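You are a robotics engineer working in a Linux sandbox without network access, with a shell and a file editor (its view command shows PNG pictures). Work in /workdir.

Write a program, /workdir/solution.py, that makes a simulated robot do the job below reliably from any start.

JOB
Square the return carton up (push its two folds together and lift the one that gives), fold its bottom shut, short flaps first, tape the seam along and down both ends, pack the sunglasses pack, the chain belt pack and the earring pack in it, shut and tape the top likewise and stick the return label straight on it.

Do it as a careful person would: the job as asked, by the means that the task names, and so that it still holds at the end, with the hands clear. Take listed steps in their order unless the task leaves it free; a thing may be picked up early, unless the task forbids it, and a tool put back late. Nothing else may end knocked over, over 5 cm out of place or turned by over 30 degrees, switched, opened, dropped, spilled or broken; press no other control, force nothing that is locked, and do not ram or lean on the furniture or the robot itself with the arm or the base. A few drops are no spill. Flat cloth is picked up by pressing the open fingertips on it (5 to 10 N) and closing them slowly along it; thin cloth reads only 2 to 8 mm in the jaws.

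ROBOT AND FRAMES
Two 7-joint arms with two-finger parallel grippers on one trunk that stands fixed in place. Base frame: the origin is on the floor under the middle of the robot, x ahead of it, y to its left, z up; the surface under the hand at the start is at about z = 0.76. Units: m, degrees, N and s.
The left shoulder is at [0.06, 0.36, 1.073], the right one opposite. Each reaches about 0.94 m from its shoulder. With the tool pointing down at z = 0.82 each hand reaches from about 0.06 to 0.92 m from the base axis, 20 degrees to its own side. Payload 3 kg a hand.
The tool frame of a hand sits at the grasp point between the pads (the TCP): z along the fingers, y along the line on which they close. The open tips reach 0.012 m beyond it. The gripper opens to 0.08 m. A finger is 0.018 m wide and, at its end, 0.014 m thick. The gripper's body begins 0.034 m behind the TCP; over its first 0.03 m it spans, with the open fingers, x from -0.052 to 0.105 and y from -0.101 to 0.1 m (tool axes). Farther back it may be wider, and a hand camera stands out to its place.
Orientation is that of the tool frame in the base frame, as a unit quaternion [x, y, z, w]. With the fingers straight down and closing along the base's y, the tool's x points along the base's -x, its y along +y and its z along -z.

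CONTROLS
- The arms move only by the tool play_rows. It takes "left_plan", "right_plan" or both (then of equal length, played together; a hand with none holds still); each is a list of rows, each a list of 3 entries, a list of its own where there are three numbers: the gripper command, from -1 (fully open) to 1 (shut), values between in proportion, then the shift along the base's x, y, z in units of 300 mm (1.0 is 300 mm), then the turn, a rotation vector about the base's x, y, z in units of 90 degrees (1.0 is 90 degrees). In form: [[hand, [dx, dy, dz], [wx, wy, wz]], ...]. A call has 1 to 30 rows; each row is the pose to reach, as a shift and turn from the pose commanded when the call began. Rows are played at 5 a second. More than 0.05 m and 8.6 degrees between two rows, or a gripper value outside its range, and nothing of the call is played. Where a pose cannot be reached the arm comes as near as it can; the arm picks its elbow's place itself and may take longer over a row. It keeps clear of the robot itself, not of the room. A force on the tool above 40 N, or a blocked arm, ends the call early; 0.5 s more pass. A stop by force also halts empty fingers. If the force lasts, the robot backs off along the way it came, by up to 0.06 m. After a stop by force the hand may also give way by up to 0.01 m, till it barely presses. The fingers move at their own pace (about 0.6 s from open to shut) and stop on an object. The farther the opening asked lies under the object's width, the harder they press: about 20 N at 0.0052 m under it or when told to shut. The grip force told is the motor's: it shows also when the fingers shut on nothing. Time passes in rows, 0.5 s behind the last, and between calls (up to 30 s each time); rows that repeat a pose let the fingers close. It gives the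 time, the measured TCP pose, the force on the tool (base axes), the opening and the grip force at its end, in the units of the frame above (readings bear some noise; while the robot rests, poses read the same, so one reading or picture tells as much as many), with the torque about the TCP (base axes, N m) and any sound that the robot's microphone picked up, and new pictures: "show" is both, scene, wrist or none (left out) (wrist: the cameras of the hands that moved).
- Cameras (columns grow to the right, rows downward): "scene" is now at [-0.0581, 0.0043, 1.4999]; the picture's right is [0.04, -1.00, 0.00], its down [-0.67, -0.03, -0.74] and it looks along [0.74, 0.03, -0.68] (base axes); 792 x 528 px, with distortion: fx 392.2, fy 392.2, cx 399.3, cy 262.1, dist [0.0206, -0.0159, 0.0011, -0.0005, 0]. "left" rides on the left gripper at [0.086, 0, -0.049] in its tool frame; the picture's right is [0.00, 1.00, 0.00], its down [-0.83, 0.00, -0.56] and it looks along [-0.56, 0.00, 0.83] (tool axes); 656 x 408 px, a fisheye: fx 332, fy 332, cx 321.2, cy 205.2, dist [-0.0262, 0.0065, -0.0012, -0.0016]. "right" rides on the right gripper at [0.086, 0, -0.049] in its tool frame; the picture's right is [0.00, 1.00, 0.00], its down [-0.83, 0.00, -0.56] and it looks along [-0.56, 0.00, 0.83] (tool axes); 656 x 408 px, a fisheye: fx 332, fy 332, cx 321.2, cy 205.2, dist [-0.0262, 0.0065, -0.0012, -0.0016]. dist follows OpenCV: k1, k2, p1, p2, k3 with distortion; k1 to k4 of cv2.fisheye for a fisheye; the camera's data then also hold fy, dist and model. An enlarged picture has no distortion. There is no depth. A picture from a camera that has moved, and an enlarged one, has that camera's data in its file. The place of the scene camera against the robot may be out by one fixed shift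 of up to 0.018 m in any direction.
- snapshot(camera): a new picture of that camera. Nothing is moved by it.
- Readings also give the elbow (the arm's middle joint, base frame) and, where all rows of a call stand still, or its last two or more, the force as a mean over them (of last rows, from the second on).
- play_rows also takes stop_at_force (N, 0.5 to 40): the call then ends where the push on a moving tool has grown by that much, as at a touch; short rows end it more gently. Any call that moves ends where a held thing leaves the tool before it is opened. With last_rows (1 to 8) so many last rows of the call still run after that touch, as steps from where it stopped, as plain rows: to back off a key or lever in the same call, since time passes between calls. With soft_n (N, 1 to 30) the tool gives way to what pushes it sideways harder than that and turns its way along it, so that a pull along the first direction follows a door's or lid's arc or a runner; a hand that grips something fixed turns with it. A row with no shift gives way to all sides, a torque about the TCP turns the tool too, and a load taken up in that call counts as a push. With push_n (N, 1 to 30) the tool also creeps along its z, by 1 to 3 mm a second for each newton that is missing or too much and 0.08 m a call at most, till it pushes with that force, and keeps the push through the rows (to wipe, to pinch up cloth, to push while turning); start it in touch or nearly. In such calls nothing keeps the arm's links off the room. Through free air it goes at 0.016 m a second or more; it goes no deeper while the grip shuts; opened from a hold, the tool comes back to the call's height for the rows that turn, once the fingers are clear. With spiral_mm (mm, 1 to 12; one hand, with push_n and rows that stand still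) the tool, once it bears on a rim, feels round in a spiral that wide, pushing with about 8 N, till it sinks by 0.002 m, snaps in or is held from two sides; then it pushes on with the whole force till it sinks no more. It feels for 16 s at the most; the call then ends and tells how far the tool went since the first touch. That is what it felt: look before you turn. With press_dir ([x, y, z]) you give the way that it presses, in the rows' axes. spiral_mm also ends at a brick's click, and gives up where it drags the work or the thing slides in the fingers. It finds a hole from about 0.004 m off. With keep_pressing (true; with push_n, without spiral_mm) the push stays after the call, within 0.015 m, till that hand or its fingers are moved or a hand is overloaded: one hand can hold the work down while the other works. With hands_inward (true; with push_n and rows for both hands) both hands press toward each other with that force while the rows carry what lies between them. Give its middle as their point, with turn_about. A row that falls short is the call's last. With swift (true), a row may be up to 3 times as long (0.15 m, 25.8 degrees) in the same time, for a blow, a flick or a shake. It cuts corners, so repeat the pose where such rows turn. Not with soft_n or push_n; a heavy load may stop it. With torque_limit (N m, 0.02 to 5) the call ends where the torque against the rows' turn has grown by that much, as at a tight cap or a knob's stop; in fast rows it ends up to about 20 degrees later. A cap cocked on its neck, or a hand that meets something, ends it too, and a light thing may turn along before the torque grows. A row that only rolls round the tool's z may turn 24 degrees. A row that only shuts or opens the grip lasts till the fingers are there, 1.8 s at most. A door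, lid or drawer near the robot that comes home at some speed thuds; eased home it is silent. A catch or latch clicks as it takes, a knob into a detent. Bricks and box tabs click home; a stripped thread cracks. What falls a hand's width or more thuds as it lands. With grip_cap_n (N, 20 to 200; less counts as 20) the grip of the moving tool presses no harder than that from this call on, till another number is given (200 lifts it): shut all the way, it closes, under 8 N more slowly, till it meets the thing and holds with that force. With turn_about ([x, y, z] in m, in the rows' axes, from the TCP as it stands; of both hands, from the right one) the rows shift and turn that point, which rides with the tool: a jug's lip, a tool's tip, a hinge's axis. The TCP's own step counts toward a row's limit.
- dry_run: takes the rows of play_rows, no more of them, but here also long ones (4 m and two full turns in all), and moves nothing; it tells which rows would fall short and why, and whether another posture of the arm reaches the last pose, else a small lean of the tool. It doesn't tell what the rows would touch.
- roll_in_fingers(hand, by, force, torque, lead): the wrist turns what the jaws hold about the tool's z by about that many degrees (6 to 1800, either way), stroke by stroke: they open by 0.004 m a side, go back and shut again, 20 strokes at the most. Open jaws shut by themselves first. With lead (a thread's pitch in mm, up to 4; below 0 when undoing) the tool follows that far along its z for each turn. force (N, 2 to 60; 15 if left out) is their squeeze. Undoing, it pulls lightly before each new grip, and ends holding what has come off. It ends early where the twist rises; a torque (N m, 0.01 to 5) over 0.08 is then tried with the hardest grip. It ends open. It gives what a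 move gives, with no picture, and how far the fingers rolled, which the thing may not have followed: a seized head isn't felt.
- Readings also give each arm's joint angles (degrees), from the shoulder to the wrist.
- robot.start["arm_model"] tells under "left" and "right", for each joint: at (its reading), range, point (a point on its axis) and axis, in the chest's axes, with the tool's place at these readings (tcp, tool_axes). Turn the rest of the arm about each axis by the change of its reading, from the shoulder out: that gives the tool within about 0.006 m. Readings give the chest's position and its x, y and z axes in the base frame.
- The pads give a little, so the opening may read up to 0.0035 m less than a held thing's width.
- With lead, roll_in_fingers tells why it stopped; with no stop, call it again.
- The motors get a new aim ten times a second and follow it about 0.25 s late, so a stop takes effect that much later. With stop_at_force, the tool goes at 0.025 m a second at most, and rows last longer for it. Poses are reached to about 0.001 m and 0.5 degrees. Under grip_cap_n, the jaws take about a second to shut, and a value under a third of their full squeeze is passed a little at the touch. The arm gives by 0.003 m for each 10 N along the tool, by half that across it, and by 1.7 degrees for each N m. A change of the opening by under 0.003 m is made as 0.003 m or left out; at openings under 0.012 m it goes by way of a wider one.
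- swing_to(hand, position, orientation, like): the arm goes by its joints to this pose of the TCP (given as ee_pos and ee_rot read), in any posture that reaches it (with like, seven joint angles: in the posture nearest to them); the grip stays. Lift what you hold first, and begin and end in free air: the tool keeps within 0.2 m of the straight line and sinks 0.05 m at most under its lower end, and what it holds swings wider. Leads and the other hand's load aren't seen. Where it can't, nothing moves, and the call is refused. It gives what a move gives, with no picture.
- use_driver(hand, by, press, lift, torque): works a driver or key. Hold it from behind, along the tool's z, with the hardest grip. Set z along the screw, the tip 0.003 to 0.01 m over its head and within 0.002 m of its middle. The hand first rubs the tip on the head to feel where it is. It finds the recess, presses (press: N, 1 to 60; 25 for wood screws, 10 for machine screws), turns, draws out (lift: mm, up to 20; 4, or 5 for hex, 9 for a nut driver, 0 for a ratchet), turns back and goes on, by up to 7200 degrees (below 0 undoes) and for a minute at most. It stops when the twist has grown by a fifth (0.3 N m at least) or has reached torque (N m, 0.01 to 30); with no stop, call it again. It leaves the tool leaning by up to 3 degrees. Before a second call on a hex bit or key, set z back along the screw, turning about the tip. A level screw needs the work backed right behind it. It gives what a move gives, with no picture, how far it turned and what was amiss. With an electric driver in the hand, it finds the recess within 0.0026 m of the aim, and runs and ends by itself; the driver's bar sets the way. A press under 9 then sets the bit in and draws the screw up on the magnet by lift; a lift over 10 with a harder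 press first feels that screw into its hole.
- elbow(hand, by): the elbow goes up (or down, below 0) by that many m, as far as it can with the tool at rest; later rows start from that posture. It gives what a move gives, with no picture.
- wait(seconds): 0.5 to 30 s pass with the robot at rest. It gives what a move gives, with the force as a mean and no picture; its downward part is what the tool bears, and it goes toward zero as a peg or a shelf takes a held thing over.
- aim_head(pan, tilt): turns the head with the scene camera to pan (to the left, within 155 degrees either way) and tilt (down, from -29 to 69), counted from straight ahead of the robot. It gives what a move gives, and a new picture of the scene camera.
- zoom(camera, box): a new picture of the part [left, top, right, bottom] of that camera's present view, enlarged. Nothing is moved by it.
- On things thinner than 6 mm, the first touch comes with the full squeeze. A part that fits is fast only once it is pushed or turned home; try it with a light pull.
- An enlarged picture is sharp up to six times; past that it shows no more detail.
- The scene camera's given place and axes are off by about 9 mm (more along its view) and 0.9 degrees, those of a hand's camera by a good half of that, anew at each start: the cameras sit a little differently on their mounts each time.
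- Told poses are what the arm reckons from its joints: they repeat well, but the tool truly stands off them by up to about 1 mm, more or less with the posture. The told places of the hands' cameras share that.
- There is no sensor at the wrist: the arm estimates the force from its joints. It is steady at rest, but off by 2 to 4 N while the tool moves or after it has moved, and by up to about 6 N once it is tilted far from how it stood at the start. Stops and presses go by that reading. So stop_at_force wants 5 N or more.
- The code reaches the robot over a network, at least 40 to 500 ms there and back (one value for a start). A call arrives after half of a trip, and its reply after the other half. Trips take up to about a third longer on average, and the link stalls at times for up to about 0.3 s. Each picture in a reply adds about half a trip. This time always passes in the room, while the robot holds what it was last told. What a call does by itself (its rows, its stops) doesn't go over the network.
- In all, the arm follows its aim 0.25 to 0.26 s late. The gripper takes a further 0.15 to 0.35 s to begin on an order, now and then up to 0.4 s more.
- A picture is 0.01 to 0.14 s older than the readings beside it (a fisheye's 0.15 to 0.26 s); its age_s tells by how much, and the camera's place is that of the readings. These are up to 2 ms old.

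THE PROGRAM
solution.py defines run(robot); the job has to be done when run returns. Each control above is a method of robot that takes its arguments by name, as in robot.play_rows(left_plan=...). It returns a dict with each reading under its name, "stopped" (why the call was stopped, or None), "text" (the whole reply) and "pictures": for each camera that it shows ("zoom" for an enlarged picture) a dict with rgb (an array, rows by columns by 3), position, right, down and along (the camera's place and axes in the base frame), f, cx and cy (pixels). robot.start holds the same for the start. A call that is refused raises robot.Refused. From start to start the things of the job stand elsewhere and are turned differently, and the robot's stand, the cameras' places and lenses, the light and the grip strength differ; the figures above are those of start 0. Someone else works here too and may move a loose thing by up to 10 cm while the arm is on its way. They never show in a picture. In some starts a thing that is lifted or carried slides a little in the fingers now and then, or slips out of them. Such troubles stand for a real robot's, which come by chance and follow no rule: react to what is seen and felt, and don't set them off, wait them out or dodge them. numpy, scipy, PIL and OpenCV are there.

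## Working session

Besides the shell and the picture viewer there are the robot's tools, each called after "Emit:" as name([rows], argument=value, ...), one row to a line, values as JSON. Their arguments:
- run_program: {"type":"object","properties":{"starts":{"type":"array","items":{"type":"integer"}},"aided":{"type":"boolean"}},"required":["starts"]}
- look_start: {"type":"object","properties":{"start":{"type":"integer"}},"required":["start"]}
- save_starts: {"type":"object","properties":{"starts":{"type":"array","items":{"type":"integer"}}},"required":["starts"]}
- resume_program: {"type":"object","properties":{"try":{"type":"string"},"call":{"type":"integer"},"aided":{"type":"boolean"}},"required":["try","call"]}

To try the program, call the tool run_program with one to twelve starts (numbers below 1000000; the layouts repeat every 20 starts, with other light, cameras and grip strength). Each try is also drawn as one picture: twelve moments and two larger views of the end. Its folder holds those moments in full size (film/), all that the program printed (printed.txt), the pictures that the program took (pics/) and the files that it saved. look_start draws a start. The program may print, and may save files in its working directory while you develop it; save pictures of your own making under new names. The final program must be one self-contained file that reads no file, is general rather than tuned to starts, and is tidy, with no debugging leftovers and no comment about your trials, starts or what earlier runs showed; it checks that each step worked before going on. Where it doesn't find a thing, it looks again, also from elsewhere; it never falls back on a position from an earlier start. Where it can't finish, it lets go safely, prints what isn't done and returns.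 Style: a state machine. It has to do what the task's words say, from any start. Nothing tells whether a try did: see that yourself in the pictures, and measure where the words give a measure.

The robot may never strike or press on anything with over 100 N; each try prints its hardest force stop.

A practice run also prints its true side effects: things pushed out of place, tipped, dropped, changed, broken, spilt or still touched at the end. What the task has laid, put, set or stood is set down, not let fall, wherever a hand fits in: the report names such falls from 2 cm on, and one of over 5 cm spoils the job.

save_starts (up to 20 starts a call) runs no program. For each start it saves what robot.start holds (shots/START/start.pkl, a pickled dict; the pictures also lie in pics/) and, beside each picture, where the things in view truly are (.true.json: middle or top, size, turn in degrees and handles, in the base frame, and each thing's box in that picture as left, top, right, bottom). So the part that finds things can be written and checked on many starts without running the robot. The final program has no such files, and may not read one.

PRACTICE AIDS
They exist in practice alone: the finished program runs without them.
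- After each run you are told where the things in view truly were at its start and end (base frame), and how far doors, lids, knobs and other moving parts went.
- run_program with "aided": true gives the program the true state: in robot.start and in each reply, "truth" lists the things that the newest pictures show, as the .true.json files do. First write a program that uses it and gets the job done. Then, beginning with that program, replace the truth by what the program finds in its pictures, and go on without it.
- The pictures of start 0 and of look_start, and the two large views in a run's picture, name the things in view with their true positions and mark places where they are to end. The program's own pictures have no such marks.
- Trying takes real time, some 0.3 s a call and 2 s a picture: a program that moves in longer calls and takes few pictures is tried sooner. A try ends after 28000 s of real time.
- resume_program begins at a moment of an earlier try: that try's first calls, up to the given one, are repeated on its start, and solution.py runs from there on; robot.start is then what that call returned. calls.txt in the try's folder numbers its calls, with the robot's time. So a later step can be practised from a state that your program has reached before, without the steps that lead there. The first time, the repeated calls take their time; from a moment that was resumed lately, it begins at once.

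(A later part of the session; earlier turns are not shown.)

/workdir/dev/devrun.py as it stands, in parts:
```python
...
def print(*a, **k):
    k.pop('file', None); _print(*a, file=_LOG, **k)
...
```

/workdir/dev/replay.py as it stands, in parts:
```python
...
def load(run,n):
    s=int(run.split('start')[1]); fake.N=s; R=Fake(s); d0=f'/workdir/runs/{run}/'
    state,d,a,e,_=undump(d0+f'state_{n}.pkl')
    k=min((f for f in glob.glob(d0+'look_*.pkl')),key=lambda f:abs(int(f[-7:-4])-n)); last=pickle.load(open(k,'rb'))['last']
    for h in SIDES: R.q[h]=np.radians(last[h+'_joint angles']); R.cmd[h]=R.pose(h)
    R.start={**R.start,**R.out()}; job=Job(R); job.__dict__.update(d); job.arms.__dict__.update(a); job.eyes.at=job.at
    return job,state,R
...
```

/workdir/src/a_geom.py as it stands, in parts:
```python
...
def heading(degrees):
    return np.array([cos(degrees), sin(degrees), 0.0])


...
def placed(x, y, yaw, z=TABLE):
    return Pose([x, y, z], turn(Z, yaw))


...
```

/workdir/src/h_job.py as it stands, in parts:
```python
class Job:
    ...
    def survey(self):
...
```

Emit:
run_program(starts=[13,9,17,0,3,4], aided=true)

```text
start 13: the program ran to its end; ended at 31 s after 25 calls; force stops 0; side effects: none; picture: runs/056_start13/film.png
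truly, at the start (base frame, m): return carton middle [0.584, -0.11, 0.762], turned -84.0 degrees; sunglasses pack middle [0.659, 0.131, 0.78], turned -66.0 degrees; return carton inside top [0.54, -0.115, 0.843], turned -84.0 degrees; chain belt pack middle [0.461, 0.1, 0.778], turned -126.0 degrees; earring pack middle [0.448, 0.212, 0.774], turned -75.0 degrees; return label middle [0.639, 0.268, 0.835], turned -80.0 degrees; return carton back wall middle [0.602, -0.269, 0.771], turned to 178.0 degrees (shut 90.0, open 0.0); return carton back top flap middle [0.693, -0.259, 0.771], turned to 0.0 degrees (shut 90.0, open 0.0); return carton back bottom flap middle [0.511, -0.279, 0.771], turned to 0.0 degrees (shut 90.0, open 0.0); label feeder middle [0.665, 0.272, 0.797], turned -80.0 degrees; return carton right bottom flap middle [0.518, -0.308, 0.765], turned to -0.0 degrees (shut 90.0, open 0.0); blue tape gun middle [0.598, -0.523, 0.789], turned 14.0 degrees; leaflet middle [0.87, -0.15, 0.893], turned -90.0 degrees; return carton front top flap middle [0.675, -0.1, 0.762], turned to 0.0 degrees (shut 90.0, open 0.0); return carton left wall middle [0.581, -0.08, 0.768], turned to 2.0 degrees (shut 90.0, open 0.0); return carton front bottom flap middle [0.493, -0.12, 0.762], turned to 0.0 degrees (shut 90.0, open 0.0)
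truly, at the end (base frame, m): return carton middle [0.584, -0.11, 0.762], turned -84.0 degrees; sunglasses pack middle [0.659, 0.131, 0.78], turned -66.0 degrees; return carton inside top [0.54, -0.115, 0.843], turned -84.0 degrees; chain belt pack middle [0.461, 0.1, 0.778], turned -126.0 degrees; earring pack middle [0.448, 0.212, 0.774], turned -75.0 degrees; return label middle [0.639, 0.268, 0.835], turned -80.0 degrees; return carton left bottom flap middle [0.494, -0.09, 0.768], turned to 0.0 degrees (shut 90.0, open 0.0); blue tape gun middle [0.598, -0.523, 0.789], turned 14.0 degrees; return carton front bottom flap middle [0.493, -0.12, 0.762], turned to 0.0 degrees (shut 90.0, open 0.0); return carton left wall middle [0.581, -0.08, 0.768], turned to 2.0 degrees (shut 90.0, open 0.0); return carton right bottom flap middle [0.518, -0.308, 0.765], turned to -0.0 degrees (shut 90.0, open 0.0); return carton right wall middle [0.605, -0.299, 0.765], turned to 2.0 degrees (shut 90.0, open 0.0); return carton back bottom flap middle [0.511, -0.279, 0.771], turned to 0.0 degrees (shut 90.0, open 0.0); return carton back wall middle [0.602, -0.269, 0.771], turned to 178.0 degrees (shut 90.0, open 0.0); return carton left top flap middle [0.668, -0.07, 0.768], turned to 0.0 degrees (shut 90.0, open 0.0); return carton front top flap middle [0.675, -0.1, 0.762], turned to 0.0 degrees (shut 90.0, open 0.0)
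truly, parts that move: return carton back wall turns from 90 (shut) to 0 (open) degrees: 178 at the start, 178 to 178 on the way, 178 at the end; return carton back top flap turns from 90 (shut) to 0 (open) degrees: 0 at the start, 0 to 0 on the way, 0 at the end; return carton back bottom flap turns from 90 (shut) to 0 (open) degrees: 0 at the start, 0 to 0 on the way, 0 at the end; return carton right bottom flap turns from 90 (shut) to 0 (open) degrees: -0 at the start, -0 to -0 on the way, -0 at the end; return carton front top flap turns from 90 (shut) to 0 (open) degrees: 0 at the start, 0 to 0 on the way, 0 at the end; return carton left wall turns from 90 (shut) to 0 (open) degrees: 2 at the start, 2 to 2 on the way, 2 at the end; return carton front bottom flap turns from 90 (shut) to 0 (open) degrees: 0 at the start, 0 to 0 on the way, 0 at the end; return carton left top flap turns from 90 (shut) to 0 (open) degrees: 0 at the start, 0 to 0 on the way, 0 at the end

start 9: the program ran to its end; ended at 23 s after 25 calls; force stops 0; side effects: none; picture: runs/056_start9/film.png
truly, at the start (base frame, m): return carton middle [0.541, -0.143, 0.762], turned -69.0 degrees; sunglasses pack middle [0.667, 0.047, 0.78], turned -92.0 degrees; return carton inside top [0.499, -0.159, 0.843], turned -69.0 degrees; chain belt pack middle [0.481, 0.062, 0.778], turned 174.0 degrees; earring pack middle [0.546, 0.17, 0.774], turned -179.0 degrees; return label middle [0.653, 0.196, 0.835], turned -88.0 degrees; return carton back bottom flap middle [0.512, -0.325, 0.771], turned to 0.0 degrees (shut 90.0, open 0.0); return carton back wall middle [0.598, -0.293, 0.771], turned to 178.0 degrees (shut 90.0, open 0.0); return carton front bottom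 flap middle [0.455, -0.176, 0.762], turned to 0.0 degrees (shut 90.0, open 0.0); return carton left bottom flap middle [0.448, -0.146, 0.768], turned to 0.0 degrees (shut 90.0, open 0.0); return carton left wall middle [0.53, -0.115, 0.768], turned to 2.0 degrees (shut 90.0, open 0.0); return carton back top flap middle [0.683, -0.26, 0.771], turned to 0.0 degrees (shut 90.0, open 0.0); return carton front top flap middle [0.626, -0.111, 0.762], turned to 0.0 degrees (shut 90.0, open 0.0); label feeder middle [0.679, 0.197, 0.797], turned -88.0 degrees; return carton left top flap middle [0.612, -0.084, 0.768], turned to 0.0 degrees (shut 90.0, open 0.0); blue tape gun middle [0.601, -0.55, 0.789], turned 12.0 degrees
truly, at the end (base frame, m): return carton middle [0.541, -0.143, 0.762], turned -69.0 degrees; sunglasses pack middle [0.667, 0.047, 0.78], turned -92.0 degrees; return carton inside top [0.499, -0.159, 0.843], turned -69.0 degrees; chain belt pack middle [0.481, 0.062, 0.778], turned 174.0 degrees; earring pack middle [0.546, 0.17, 0.774], turned -179.0 degrees; return label middle [0.653, 0.196, 0.835], turned -88.0 degrees; return carton left bottom flap middle [0.448, -0.146, 0.768], turned to 0.0 degrees (shut 90.0, open 0.0); return carton left wall middle [0.53, -0.115, 0.768], turned to 2.0 degrees (shut 90.0, open 0.0); return carton front bottom flap middle [0.455, -0.176, 0.762], turned to 0.0 degrees (shut 90.0, open 0.0); blue tape gun middle [0.601, -0.55, 0.789], turned 12.0 degrees; return carton right bottom flap middle [0.527, -0.352, 0.765], turned to -0.0 degrees (shut 90.0, open 0.0); return carton back bottom flap middle [0.512, -0.325, 0.771], turned to 0.0 degrees (shut 90.0, open 0.0); return carton left top flap middle [0.612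, -0.084, 0.768], turned to 0.0 degrees (shut 90.0, open 0.0); return carton back wall middle [0.598, -0.293, 0.771], turned to 178.0 degrees (shut 90.0, open 0.0); return carton front top flap middle [0.626, -0.111, 0.762], turned to 0.0 degrees (shut 90.0, open 0.0); return carton back top flap middle [0.683, -0.26, 0.771], turned to 0.0 degrees (shut 90.0, open 0.0)
truly, parts that move: return carton back bottom flap turns from 90 (shut) to 0 (open) degrees: 0 at the start, 0 to 0 on the way, 0 at the end; return carton back wall turns from 90 (shut) to 0 (open) degrees: 178 at the start, 178 to 178 on the way, 178 at the end; return carton front bottom flap turns from 90 (shut) to 0 (open) degrees: 0 at the start, 0 to 0 on the way, 0 at the end; return carton left bottom flap turns from 90 (shut) to 0 (open) degrees: 0 at the start, 0 to 0 on the way, 0 at the end; return carton left wall turns from 90 (shut) to 0 (open) degrees: 2 at the start, 2 to 2 on the way, 2 at the end; return carton back top flap turns from 90 (shut) to 0 (open) degrees: 0 at the start, 0 to 0 on the way, 0 at the end; return carton front top flap turns from 90 (shut) to 0 (open) degrees: 0 at the start, 0 to 0 on the way, 0 at the end; return carton left top flap turns from 90 (shut) to 0 (open) degrees: 0 at the start, 0 to 0 on the way, 0 at the end

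start 17: the program ran to its end; ended at 24 s after 25 calls; force stops 0; side effects: none; picture: runs/056_start17/film.png
truly, at the start (base frame, m): return carton middle [0.674, -0.205, 0.762], turned -114.0 degrees; sunglasses pack middle [0.772, -0.005, 0.78], turned -78.0 degrees; return carton inside top [0.633, -0.187, 0.843], turned -114.0 degrees; chain belt pack middle [0.55, 0.022, 0.778], turned -93.0 degrees; earring pack middle [0.615, 0.15, 0.774], turned 40.0 degrees; return label middle [0.741, 0.142, 0.835], turned -80.0 degrees; return carton back wall middle [0.608, -0.351, 0.771], turned to 178.0 degrees (shut 90.0, open 0.0); label feeder middle [0.767, 0.146, 0.797], turned -80.0 degrees; return carton back bottom flap middle [0.524, -0.313, 0.771], turned to 0.0 degrees (shut 90.0, open 0.0); return carton back top flap middle [0.691, -0.388, 0.771], turned to 0.0 degrees (shut 90.0, open 0.0); return carton right bottom flap middle [0.516, -0.342, 0.765], turned to -0.0 degrees (shut 90.0, open 0.0); return carton left wall middle [0.686, -0.178, 0.768], turned to 2.0 degrees (shut 90.0, open 0.0); return carton front bottom flap middle [0.59, -0.167, 0.762], turned to 0.0 degrees (shut 90.0, open 0.0); return carton left bottom flap middle [0.606, -0.142, 0.768], turned to 0.0 degrees (shut 90.0, open 0.0); return carton front top flap middle [0.757, -0.243, 0.762], turned to 0.0 degrees (shut 90.0, open 0.0); return carton left top flap middle [0.766, -0.214, 0.768], turned to 0.0 degrees (shut 90.0, open 0.0)
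truly, at the end (base frame, m): return carton middle [0.674, -0.205, 0.762], turned -114.0 degrees; sunglasses pack middle [0.772, -0.005, 0.78], turned -78.0 degrees; return carton inside top [0.633, -0.187, 0.843], turned -114.0 degrees; chain belt pack middle [0.55, 0.022, 0.778], turned -93.0 degrees; earring pack middle [0.615, 0.15, 0.774], turned 40.0 degrees; return label middle [0.741, 0.142, 0.835], turned -80.0 degrees; return carton left bottom flap middle [0.606, -0.142, 0.768], turned to 0.0 degrees (shut 90.0, open 0.0); return carton front bottom flap middle [0.59, -0.167, 0.762], turned to 0.0 degrees (shut 90.0, open 0.0); return carton right wall middle [0.595, -0.378, 0.765], turned to 2.0 degrees (shut 90.0, open 0.0); return carton right top flap middle [0.675, -0.414, 0.765], turned to -0.0 degrees (shut 90.0, open 0.0); return carton back bottom flap middle [0.524, -0.313, 0.771], turned to 0.0 degrees (shut 90.0, open 0.0); return carton back wall middle [0.608, -0.351, 0.771], turned to 178.0 degrees (shut 90.0, open 0.0); blue tape gun middle [0.711, -0.61, 0.789], turned 7.0 degrees; return carton back top flap middle [0.691, -0.388, 0.771], turned to 0.0 degrees (shut 90.0, open 0.0); return carton left wall middle [0.686, -0.178, 0.768], turned to 2.0 degrees (shut 90.0, open 0.0); return carton right bottom flap middle [0.516, -0.342, 0.765], turned to -0.0 degrees (shut 90.0, open 0.0)
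truly, parts that move: return carton back wall turns from 90 (shut) to 0 (open) degrees: 178 at the start, 178 to 178 on the way, 178 at the end; return carton back bottom flap turns from 90 (shut) to 0 (open) degrees: 0 at the start, 0 to 0 on the way, 0 at the end; return carton back top flap turns from 90 (shut) to 0 (open) degrees: 0 at the start, 0 to 0 on the way, 0 at the end; return carton right bottom flap turns from 90 (shut) to 0 (open) degrees: -0 at the start, -0 to -0 on the way, -0 at the end; return carton left wall turns from 90 (shut) to 0 (open) degrees: 2 at the start, 2 to 2 on the way, 2 at the end; return carton front bottom flap turns from 90 (shut) to 0 (open) degrees: 0 at the start, 0 to 0 on the way, 0 at the end; return carton left bottom flap turns from 90 (shut) to 0 (open) degrees: 0 at the start, 0 to 0 on the way, 0 at the end; return carton front top flap turns from 90 (shut) to 0 (open) degrees: 0 at the start, 0 to 0 on the way, 0 at the end

start 0: the program ran to its end; ended at 27 s after 25 calls; force stops 0; side effects: none; picture: runs/056_start0/film.png
truly, at the start (base frame, m): return carton middle [0.703, -0.091, 0.762], turned -103.0 degrees; sunglasses pack middle [0.819, 0.085, 0.78], turned -98.0 degrees; return carton inside top [0.66, -0.081, 0.843], turned -103.0 degrees; chain belt pack middle [0.629, 0.132, 0.778], turned 46.0 degrees; earring pack middle [0.68, 0.278, 0.774], turned 38.0 degrees; return label middle [0.787, 0.259, 0.835], turned -93.0 degrees; return carton back bottom flap middle [0.577, -0.226, 0.771], turned to 0.0 degrees (shut 90.0, open 0.0); return carton right bottom flap middle [0.574, -0.256, 0.765], turned to -0.0 degrees (shut 90.0, open 0.0); return carton back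 wall middle [0.666, -0.247, 0.771], turned to 178.0 degrees (shut 90.0, open 0.0); return carton front bottom flap middle [0.614, -0.07, 0.762], turned to 0.0 degrees (shut 90.0, open 0.0); return carton left bottom flap middle [0.625, -0.042, 0.768], turned to 0.0 degrees (shut 90.0, open 0.0); return carton left wall middle [0.71, -0.062, 0.768], turned to 2.0 degrees (shut 90.0, open 0.0); return carton back top flap middle [0.755, -0.268, 0.771], turned to 0.0 degrees (shut 90.0, open 0.0); return carton front top flap middle [0.792, -0.112, 0.762], turned to 0.0 degrees (shut 90.0, open 0.0); return carton left top flap middle [0.795, -0.082, 0.768], turned to 0.0 degrees (shut 90.0, open 0.0)
truly, at the end (base frame, m): return carton middle [0.703, -0.091, 0.762], turned -103.0 degrees; sunglasses pack middle [0.819, 0.085, 0.78], turned -98.0 degrees; return carton inside top [0.66, -0.081, 0.843], turned -103.0 degrees; chain belt pack middle [0.629, 0.132, 0.778], turned 46.0 degrees; earring pack middle [0.68, 0.278, 0.774], turned 38.0 degrees; return label middle [0.787, 0.259, 0.835], turned -93.0 degrees; return carton left bottom flap middle [0.625, -0.042, 0.768], turned to 0.0 degrees (shut 90.0, open 0.0); return carton front bottom flap middle [0.614, -0.07, 0.762], turned to 0.0 degrees (shut 90.0, open 0.0); return carton left wall middle [0.71, -0.062, 0.768], turned to 2.0 degrees (shut 90.0, open 0.0); blue tape gun middle [0.763, -0.501, 0.789], turned 15.0 degrees; return carton right wall middle [0.659, -0.276, 0.765], turned to 2.0 degrees (shut 90.0, open 0.0); return carton back bottom flap middle [0.577, -0.226, 0.771], turned to 0.0 degrees (shut 90.0, open 0.0); return carton back wall middle [0.666, -0.247, 0.771], turned to 178.0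 degrees (shut 90.0, open 0.0); return carton right top flap middle [0.744, -0.296, 0.765], turned to -0.0 degrees (shut 90.0, open 0.0); return carton back top flap middle [0.755, -0.268, 0.771], turned to 0.0 degrees (shut 90.0, open 0.0); return carton right bottom flap middle [0.574, -0.256, 0.765], turned to -0.0 degrees (shut 90.0, open 0.0)
truly, parts that move: return carton back bottom flap turns from 90 (shut) to 0 (open) degrees: 0 at the start, 0 to 0 on the way, 0 at the end; return carton right bottom flap turns from 90 (shut) to 0 (open) degrees: -0 at the start, -0 to -0 on the way, -0 at the end; return carton back wall turns from 90 (shut) to 0 (open) degrees: 178 at the start, 178 to 178 on the way, 178 at the end; return carton front bottom flap turns from 90 (shut) to 0 (open) degrees: 0 at the start, 0 to 0 on the way, 0 at the end; return carton left bottom flap turns from 90 (shut) to 0 (open) degrees: 0 at the start, 0 to 0 on the way, 0 at the end; return carton left wall turns from 90 (shut) to 0 (open) degrees: 2 at the start, 2 to 2 on the way, 2 at the end; return carton back top flap turns from 90 (shut) to 0 (open) degrees: 0 at the start, 0 to 0 on the way, 0 at the end; return carton front top flap turns from 90 (shut) to 0 (open) degrees: 0 at the start, 0 to 0 on the way, 0 at the end

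start 3: the program ran to its end; ended at 20 s after 25 calls; force stops 0; side effects: none; picture: runs/056_start3/film.png
truly, at the start (base frame, m): return carton middle [0.442, -0.144, 0.762], turned -64.0 degrees; sunglasses pack middle [0.594, 0.143, 0.78], turned -82.0 degrees; return carton inside top [0.401, -0.164, 0.843], turned -64.0 degrees; chain belt pack middle [0.424, 0.124, 0.778], turned -62.0 degrees; earring pack middle [0.441, 0.248, 0.774], turned 60.0 degrees; return label middle [0.579, 0.279, 0.835], turned -97.0 degrees; label feeder middle [0.605, 0.276, 0.797], turned -97.0 degrees; return carton left wall middle [0.428, -0.117, 0.768], turned to 2.0 degrees (shut 90.0, open 0.0); return carton left top flap middle [0.507, -0.079, 0.768], turned to 0.0 degrees (shut 90.0, open 0.0); return carton front top flap middle [0.524, -0.105, 0.762], turned to 0.0 degrees (shut 90.0, open 0.0); return carton back wall middle [0.511, -0.288, 0.771], turned to 178.0 degrees (shut 90.0, open 0.0); return carton back top flap middle [0.593, -0.249, 0.771], turned to 0.0 degrees (shut 90.0, open 0.0); return carton left bottom flap middle [0.35, -0.155, 0.768], turned to 0.0 degrees (shut 90.0, open 0.0); return carton front bottom flap middle [0.359, -0.184, 0.762], turned to 0.0 degrees (shut 90.0, open 0.0); return carton back bottom flap middle [0.428, -0.328, 0.771], turned to 0.0 degrees (shut 90.0, open 0.0); leaflet middle [0.82, -0.15, 0.893], turned -90.0 degrees
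truly, at the end (base frame, m): return carton middle [0.442, -0.144, 0.762], turned -64.0 degrees; sunglasses pack middle [0.594, 0.143, 0.78], turned -82.0 degrees; return carton inside top [0.401, -0.164, 0.843], turned -64.0 degrees; chain belt pack middle [0.424, 0.124, 0.778], turned -62.0 degrees; earring pack middle [0.441, 0.248, 0.774], turned 60.0 degrees; return label middle [0.579, 0.279, 0.835], turned -97.0 degrees; return carton left bottom flap middle [0.35, -0.155, 0.768], turned to 0.0 degrees (shut 90.0, open 0.0); return carton left wall middle [0.428, -0.117, 0.768], turned to 2.0 degrees (shut 90.0, open 0.0); return carton front bottom flap middle [0.359, -0.184, 0.762], turned to 0.0 degrees (shut 90.0, open 0.0); return carton back bottom flap middle [0.428, -0.328, 0.771], turned to 0.0 degrees (shut 90.0, open 0.0); blue tape gun middle [0.554, -0.502, 0.789], turned 4.0 degrees; return carton left top flap middle [0.507, -0.079, 0.768], turned to 0.0 degrees (shut 90.0, open 0.0); return carton front top flap middle [0.524, -0.105, 0.762], turned to 0.0 degrees (shut 90.0, open 0.0); return carton back wall middle [0.511, -0.288, 0.771], turned to 178.0 degrees (shut 90.0, open 0.0); return carton back top flap middle [0.593, -0.249, 0.771], turned to 0.0 degrees (shut 90.0, open 0.0)
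truly, parts that move: return carton left wall turns from 90 (shut) to 0 (open) degrees: 2 at the start, 2 to 2 on the way, 2 at the end; return carton left top flap turns from 90 (shut) to 0 (open) degrees: 0 at the start, 0 to 0 on the way, 0 at the end; return carton front top flap turns from 90 (shut) to 0 (open) degrees: 0 at the start, 0 to 0 on the way, 0 at the end; return carton back wall turns from 90 (shut) to 0 (open) degrees: 178 at the start, 178 to 178 on the way, 178 at the end; return carton back top flap turns from 90 (shut) to 0 (open) degrees: 0 at the start, 0 to 0 on the way, 0 at the end; return carton left bottom flap turns from 90 (shut) to 0 (open) degrees: 0 at the start, 0 to 0 on the way, 0 at the end; return carton front bottom flap turns from 90 (shut) to 0 (open) degrees: 0 at the start, 0 to 0 on the way, 0 at the end; return carton back bottom flap turns from 90 (shut) to 0 (open) degrees: 0 at the start, 0 to 0 on the way, 0 at the end

start 4: the program ran to its end; ended at 34 s after 25 calls; force stops 0; side effects: none; picture: runs/056_start4/film.png
truly, at the start (base frame, m): return carton middle [0.576, -0.169, 0.762], turned -93.0 degrees; sunglasses pack middle [0.717, 0.073, 0.78], turned -89.0 degrees; return carton inside top [0.531, -0.167, 0.843], turned -93.0 degrees; chain belt pack middle [0.533, 0.075, 0.778], turned 137.0 degrees; earring pack middle [0.537, 0.192, 0.774], turned -92.0 degrees; return label middle [0.673, 0.253, 0.835], turned -119.0 degrees; return carton back wall middle [0.567, -0.329, 0.771], turned to 178.0 degrees (shut 90.0, open 0.0); return carton back top flap middle [0.659, -0.334, 0.771], turned to 0.0 degrees (shut 90.0, open 0.0); return carton back bottom flap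 middle [0.476, -0.324, 0.771], turned to 0.0 degrees (shut 90.0, open 0.0); return carton right bottom flap middle [0.478, -0.354, 0.765], turned to -0.0 degrees (shut 90.0, open 0.0); return carton front top flap middle [0.667, -0.174, 0.762], turned to 0.0 degrees (shut 90.0, open 0.0); return carton left wall middle [0.577, -0.139, 0.768], turned to 2.0 degrees (shut 90.0, open 0.0); blue tape gun middle [0.654, -0.563, 0.789], turned 19.0 degrees; return carton front bottom flap middle [0.484, -0.164, 0.762], turned to 0.0 degrees (shut 90.0, open 0.0); return carton left top flap middle [0.664, -0.144, 0.768], turned to 0.0 degrees (shut 90.0, open 0.0); return carton left bottom flap middle [0.49, -0.135, 0.768], turned to 0.0 degrees (shut 90.0, open 0.0)
truly, at the end (base frame, m): return carton middle [0.576, -0.169, 0.762], turned -93.0 degrees; sunglasses pack middle [0.717, 0.073, 0.78], turned -89.0 degrees; return carton inside top [0.531, -0.167, 0.843], turned -93.0 degrees; chain belt pack middle [0.533, 0.075, 0.778], turned 137.0 degrees; earring pack middle [0.537, 0.192, 0.774], turned -92.0 degrees; return label middle [0.673, 0.253, 0.835], turned -119.0 degrees; return carton left bottom flap middle [0.49, -0.135, 0.768], turned to 0.0 degrees (shut 90.0, open 0.0); return carton front bottom flap middle [0.484, -0.164, 0.762], turned to 0.0 degrees (shut 90.0, open 0.0); return carton left wall middle [0.577, -0.139, 0.768], turned to 2.0 degrees (shut 90.0, open 0.0); return carton right wall middle [0.566, -0.359, 0.765], turned to 2.0 degrees (shut 90.0, open 0.0); return carton right bottom flap middle [0.478, -0.354, 0.765], turned to -0.0 degrees (shut 90.0, open 0.0); blue tape gun middle [0.654, -0.563, 0.789], turned 19.0 degrees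; return carton back wall middle [0.567, -0.329, 0.771], turned to 178.0 degrees (shut 90.0, open 0.0); return carton back bottom flap middle [0.476, -0.324, 0.771], turned to 0.0 degrees (shut 90.0, open 0.0); return carton right top flap middle [0.653, -0.363, 0.765], turned to -0.0 degrees (shut 90.0, open 0.0); return carton back top flap middle [0.659, -0.334, 0.771], turned to 0.0 degrees (shut 90.0, open 0.0)
truly, parts that move: return carton back wall turns from 90 (shut) to 0 (open) degrees: 178 at the start, 178 to 178 on the way, 178 at the end; return carton back top flap turns from 90 (shut) to 0 (open) degrees: 0 at the start, 0 to 0 on the way, 0 at the end; return carton back bottom flap turns from 90 (shut) to 0 (open) degrees: 0 at the start, 0 to 0 on the way, 0 at the end; return carton right bottom flap turns from 90 (shut) to 0 (open) degrees: -0 at the start, -0 to -0 on the way, -0 at the end; return carton front top flap turns from 90 (shut) to 0 (open) degrees: 0 at the start, 0 to 0 on the way, 0 at the end; return carton left wall turns from 90 (shut) to 0 (open) degrees: 2 at the start, 2 to 2 on the way, 2 at the end; return carton front bottom flap turns from 90 (shut) to 0 (open) degrees: 0 at the start, 0 to 0 on the way, 0 at the end; return carton left top flap turns from 90 (shut) to 0 (open) degrees: 0 at the start, 0 to 0 on the way, 0 at the end
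```

```bash
cd /workdir
python3 - <<'E'
import pickle,numpy as np,cv2,PIL.Image
out,T,_=pickle.load(open('runs/056_start9/survey.pkl','rb'))
ims=[]
for pics,_ in out:
    ims.append(np.hstack([pics['left']['rgb'],pics['right']['rgb']]))
print(out[0][0]['scene']['rgb'].shape,{k:v for k,v in out[0][0]['scene'].items() if k!='rgb'})
PIL.Image.fromarray(np.vstack(ims)).save('/tmp/m.png')
for k,t in T.items():
    if 'gun' in k or 'wall' in k or 'carton' in k or k=='back top flap' or k=='left top flap': print(k,{a:b for a,b in t.items() if a not in('name','box')})
E
```

```text
(524, 792, 3) {'position': array([-0.0649,  0.0027,  1.4896]), 'right': array([ 0.0269, -0.9996,  0.    ]), 'down': array([-0.7454, -0.0201, -0.6663]), 'along': array([ 0.6661,  0.0179, -0.7457]), 'f': 695.2, 'cx': 226.8, 'cy': 249.7, 'age_s': 0.068}
return carton {'centre': [0.541, -0.143, 0.762], 'size': [0.22, 0.101, 0.004], 'yaw': -69.0, 'tilt': 0, 'foot_top_z': [0.76, 0.763]}
blue tape gun {'centre': [0.601, -0.55, 0.789], 'size': [0.307, 0.125, 0.058], 'yaw': 12.0, 'tilt': 0, 'foot_top_z': [0.76, 0.818], 'handles': [[0.513, -0.586, 0.789]]}
back wall {'centre': [0.598, -0.293, 0.771], 'moves': 'turns', 'axis': [-0.93, -0.36, 0.0], 'pivot': [0.637, -0.395, 0.769], 'now': 178.0, 'shut_open': [90.0, 0.0]}
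left wall {'centre': [0.53, -0.115, 0.768], 'moves': 'turns', 'axis': [-0.93, -0.36, 0.0], 'pivot': [0.558, -0.19, 0.769], 'now': 2.0, 'shut_open': [90.0, 0.0]}
left top flap {'centre': [0.612, -0.084, 0.768], 'handles': [[0.642, -0.072, 0.768]], 'moves': 'turns', 'axis': [-0.36, 0.93, -0.03], 'pivot': [0.574, -0.098, 0.768], 'now': 0.0, 'shut_open': [90.0, 0.0]}
back top flap {'centre': [0.683, -0.26, 0.771], 'handles': [[0.713, -0.249, 0.771]], 'moves': 'turns', 'axis': [-0.36, 0.93, 0.0], 'pivot': [0.645, -0.274, 0.771], 'now': 0.0, 'shut_open': [90.0, 0.0]}
```

View /tmp/m.png

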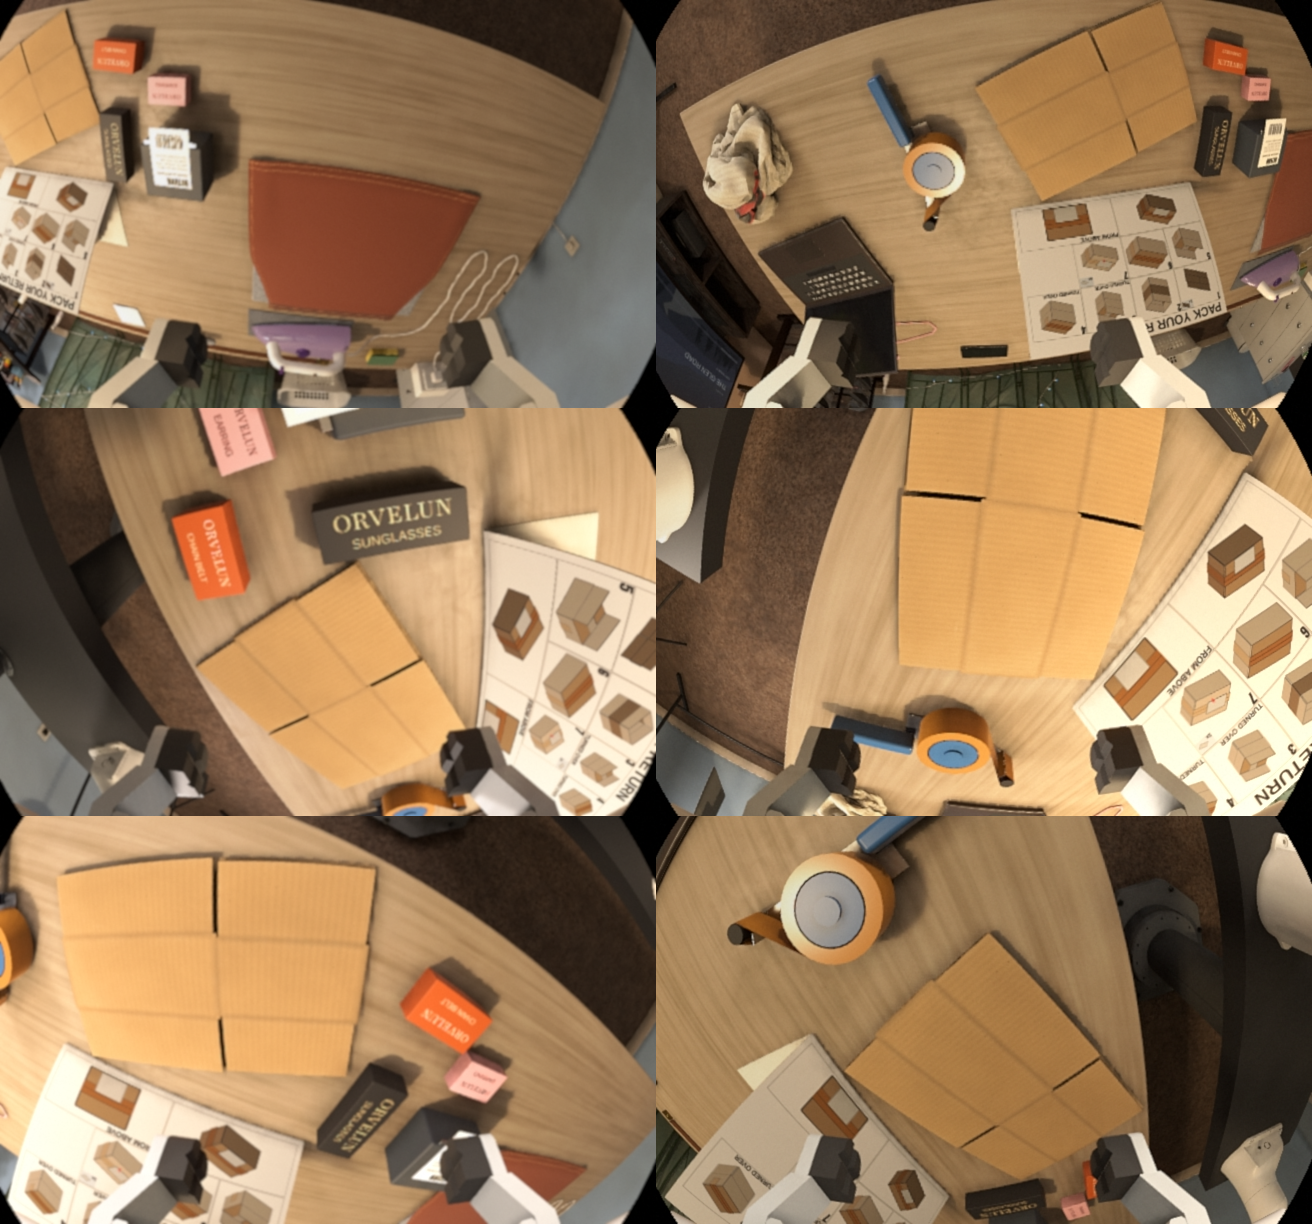

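```bash
cd /workdir; cat > /tmp/r.py <<'E'
import pickle,sys,PIL.Image
exec(open('/workdir/src/a_geom.py').read())
def proj(pic,P):
    c=(P-pic['position'])@np.array([pic['right'],pic['down'],pic['along']]).T
    r=np.hypot(c[...,0],c[...,1])+1e-9
    if 'dist' in pic:
        t=np.arctan2(r,c[...,2]); k=pic['dist']; s=t*(1+t*t*(k[0]+t*t*(k[1]+t*t*(k[2]+t*t*k[3]))))/r
    else: s=1/c[...,2]
    return pic['cx']+pic['f']*c[...,0]*s,pic['cy']+pic['f']*c[...,1]*s
def rect(pic,F,z,xr,yr,res):
    x,y=np.meshgrid(np.arange(*xr,res),np.arange(yr[1],yr[0],-res)); u,v=proj(pic,F*np.stack([x,y,0*x+z],-1))
    im=cv2.remap(pic['rgb'],u.astype('f'),v.astype('f'),cv2.INTER_CUBIC)
    for a in np.arange(-.3,.3,.02):
        for b in np.arange(-.3,.3,.02):
            cv2.circle(im,(round((a-xr[0])/res),round((yr[1]-b)/res)),3 if abs(a)+abs(b)<1e-6 else 1,(0,0,255),-1)
    return im
out,T,_=pickle.load(open('/workdir/runs/056_start9/survey.pkl','rb'))
c=T['return carton']; F=placed(*(np.array(c['centre'])+0.08*heading(c['yaw']))[:2],c['yaw'])
g=T['blue tape gun']; G=placed(*g['centre'][:2],g['yaw'])
a=rect(out[2][0]['left'],F,0.01,(-.21,.21),(-.15,.15),.0006); b=rect(out[0][0]['scene'],F,0.01,(-.21,.21),(-.15,.15),.0006)
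row=[rect(p,G,z,(-.175,.175),(-.08,.08),.0005) for p,z in ((out[0][0]['right'],.05),(out[2][0]['right'],.055),(out[1][0]['right'],.05),(out[0][0]['scene'],.05))]
W=min(a.shape[1],row[0].shape[1])
PIL.Image.fromarray(np.vstack([np.hstack([a[:,:W],b[:,:W]]),np.hstack([r[:,:W] for r in row[:2]]),np.hstack([r[:,:W] for r in row[2:]])])).save('/tmp/m.png')
E
python3 /tmp/r.py
```

```text
(no output)
```

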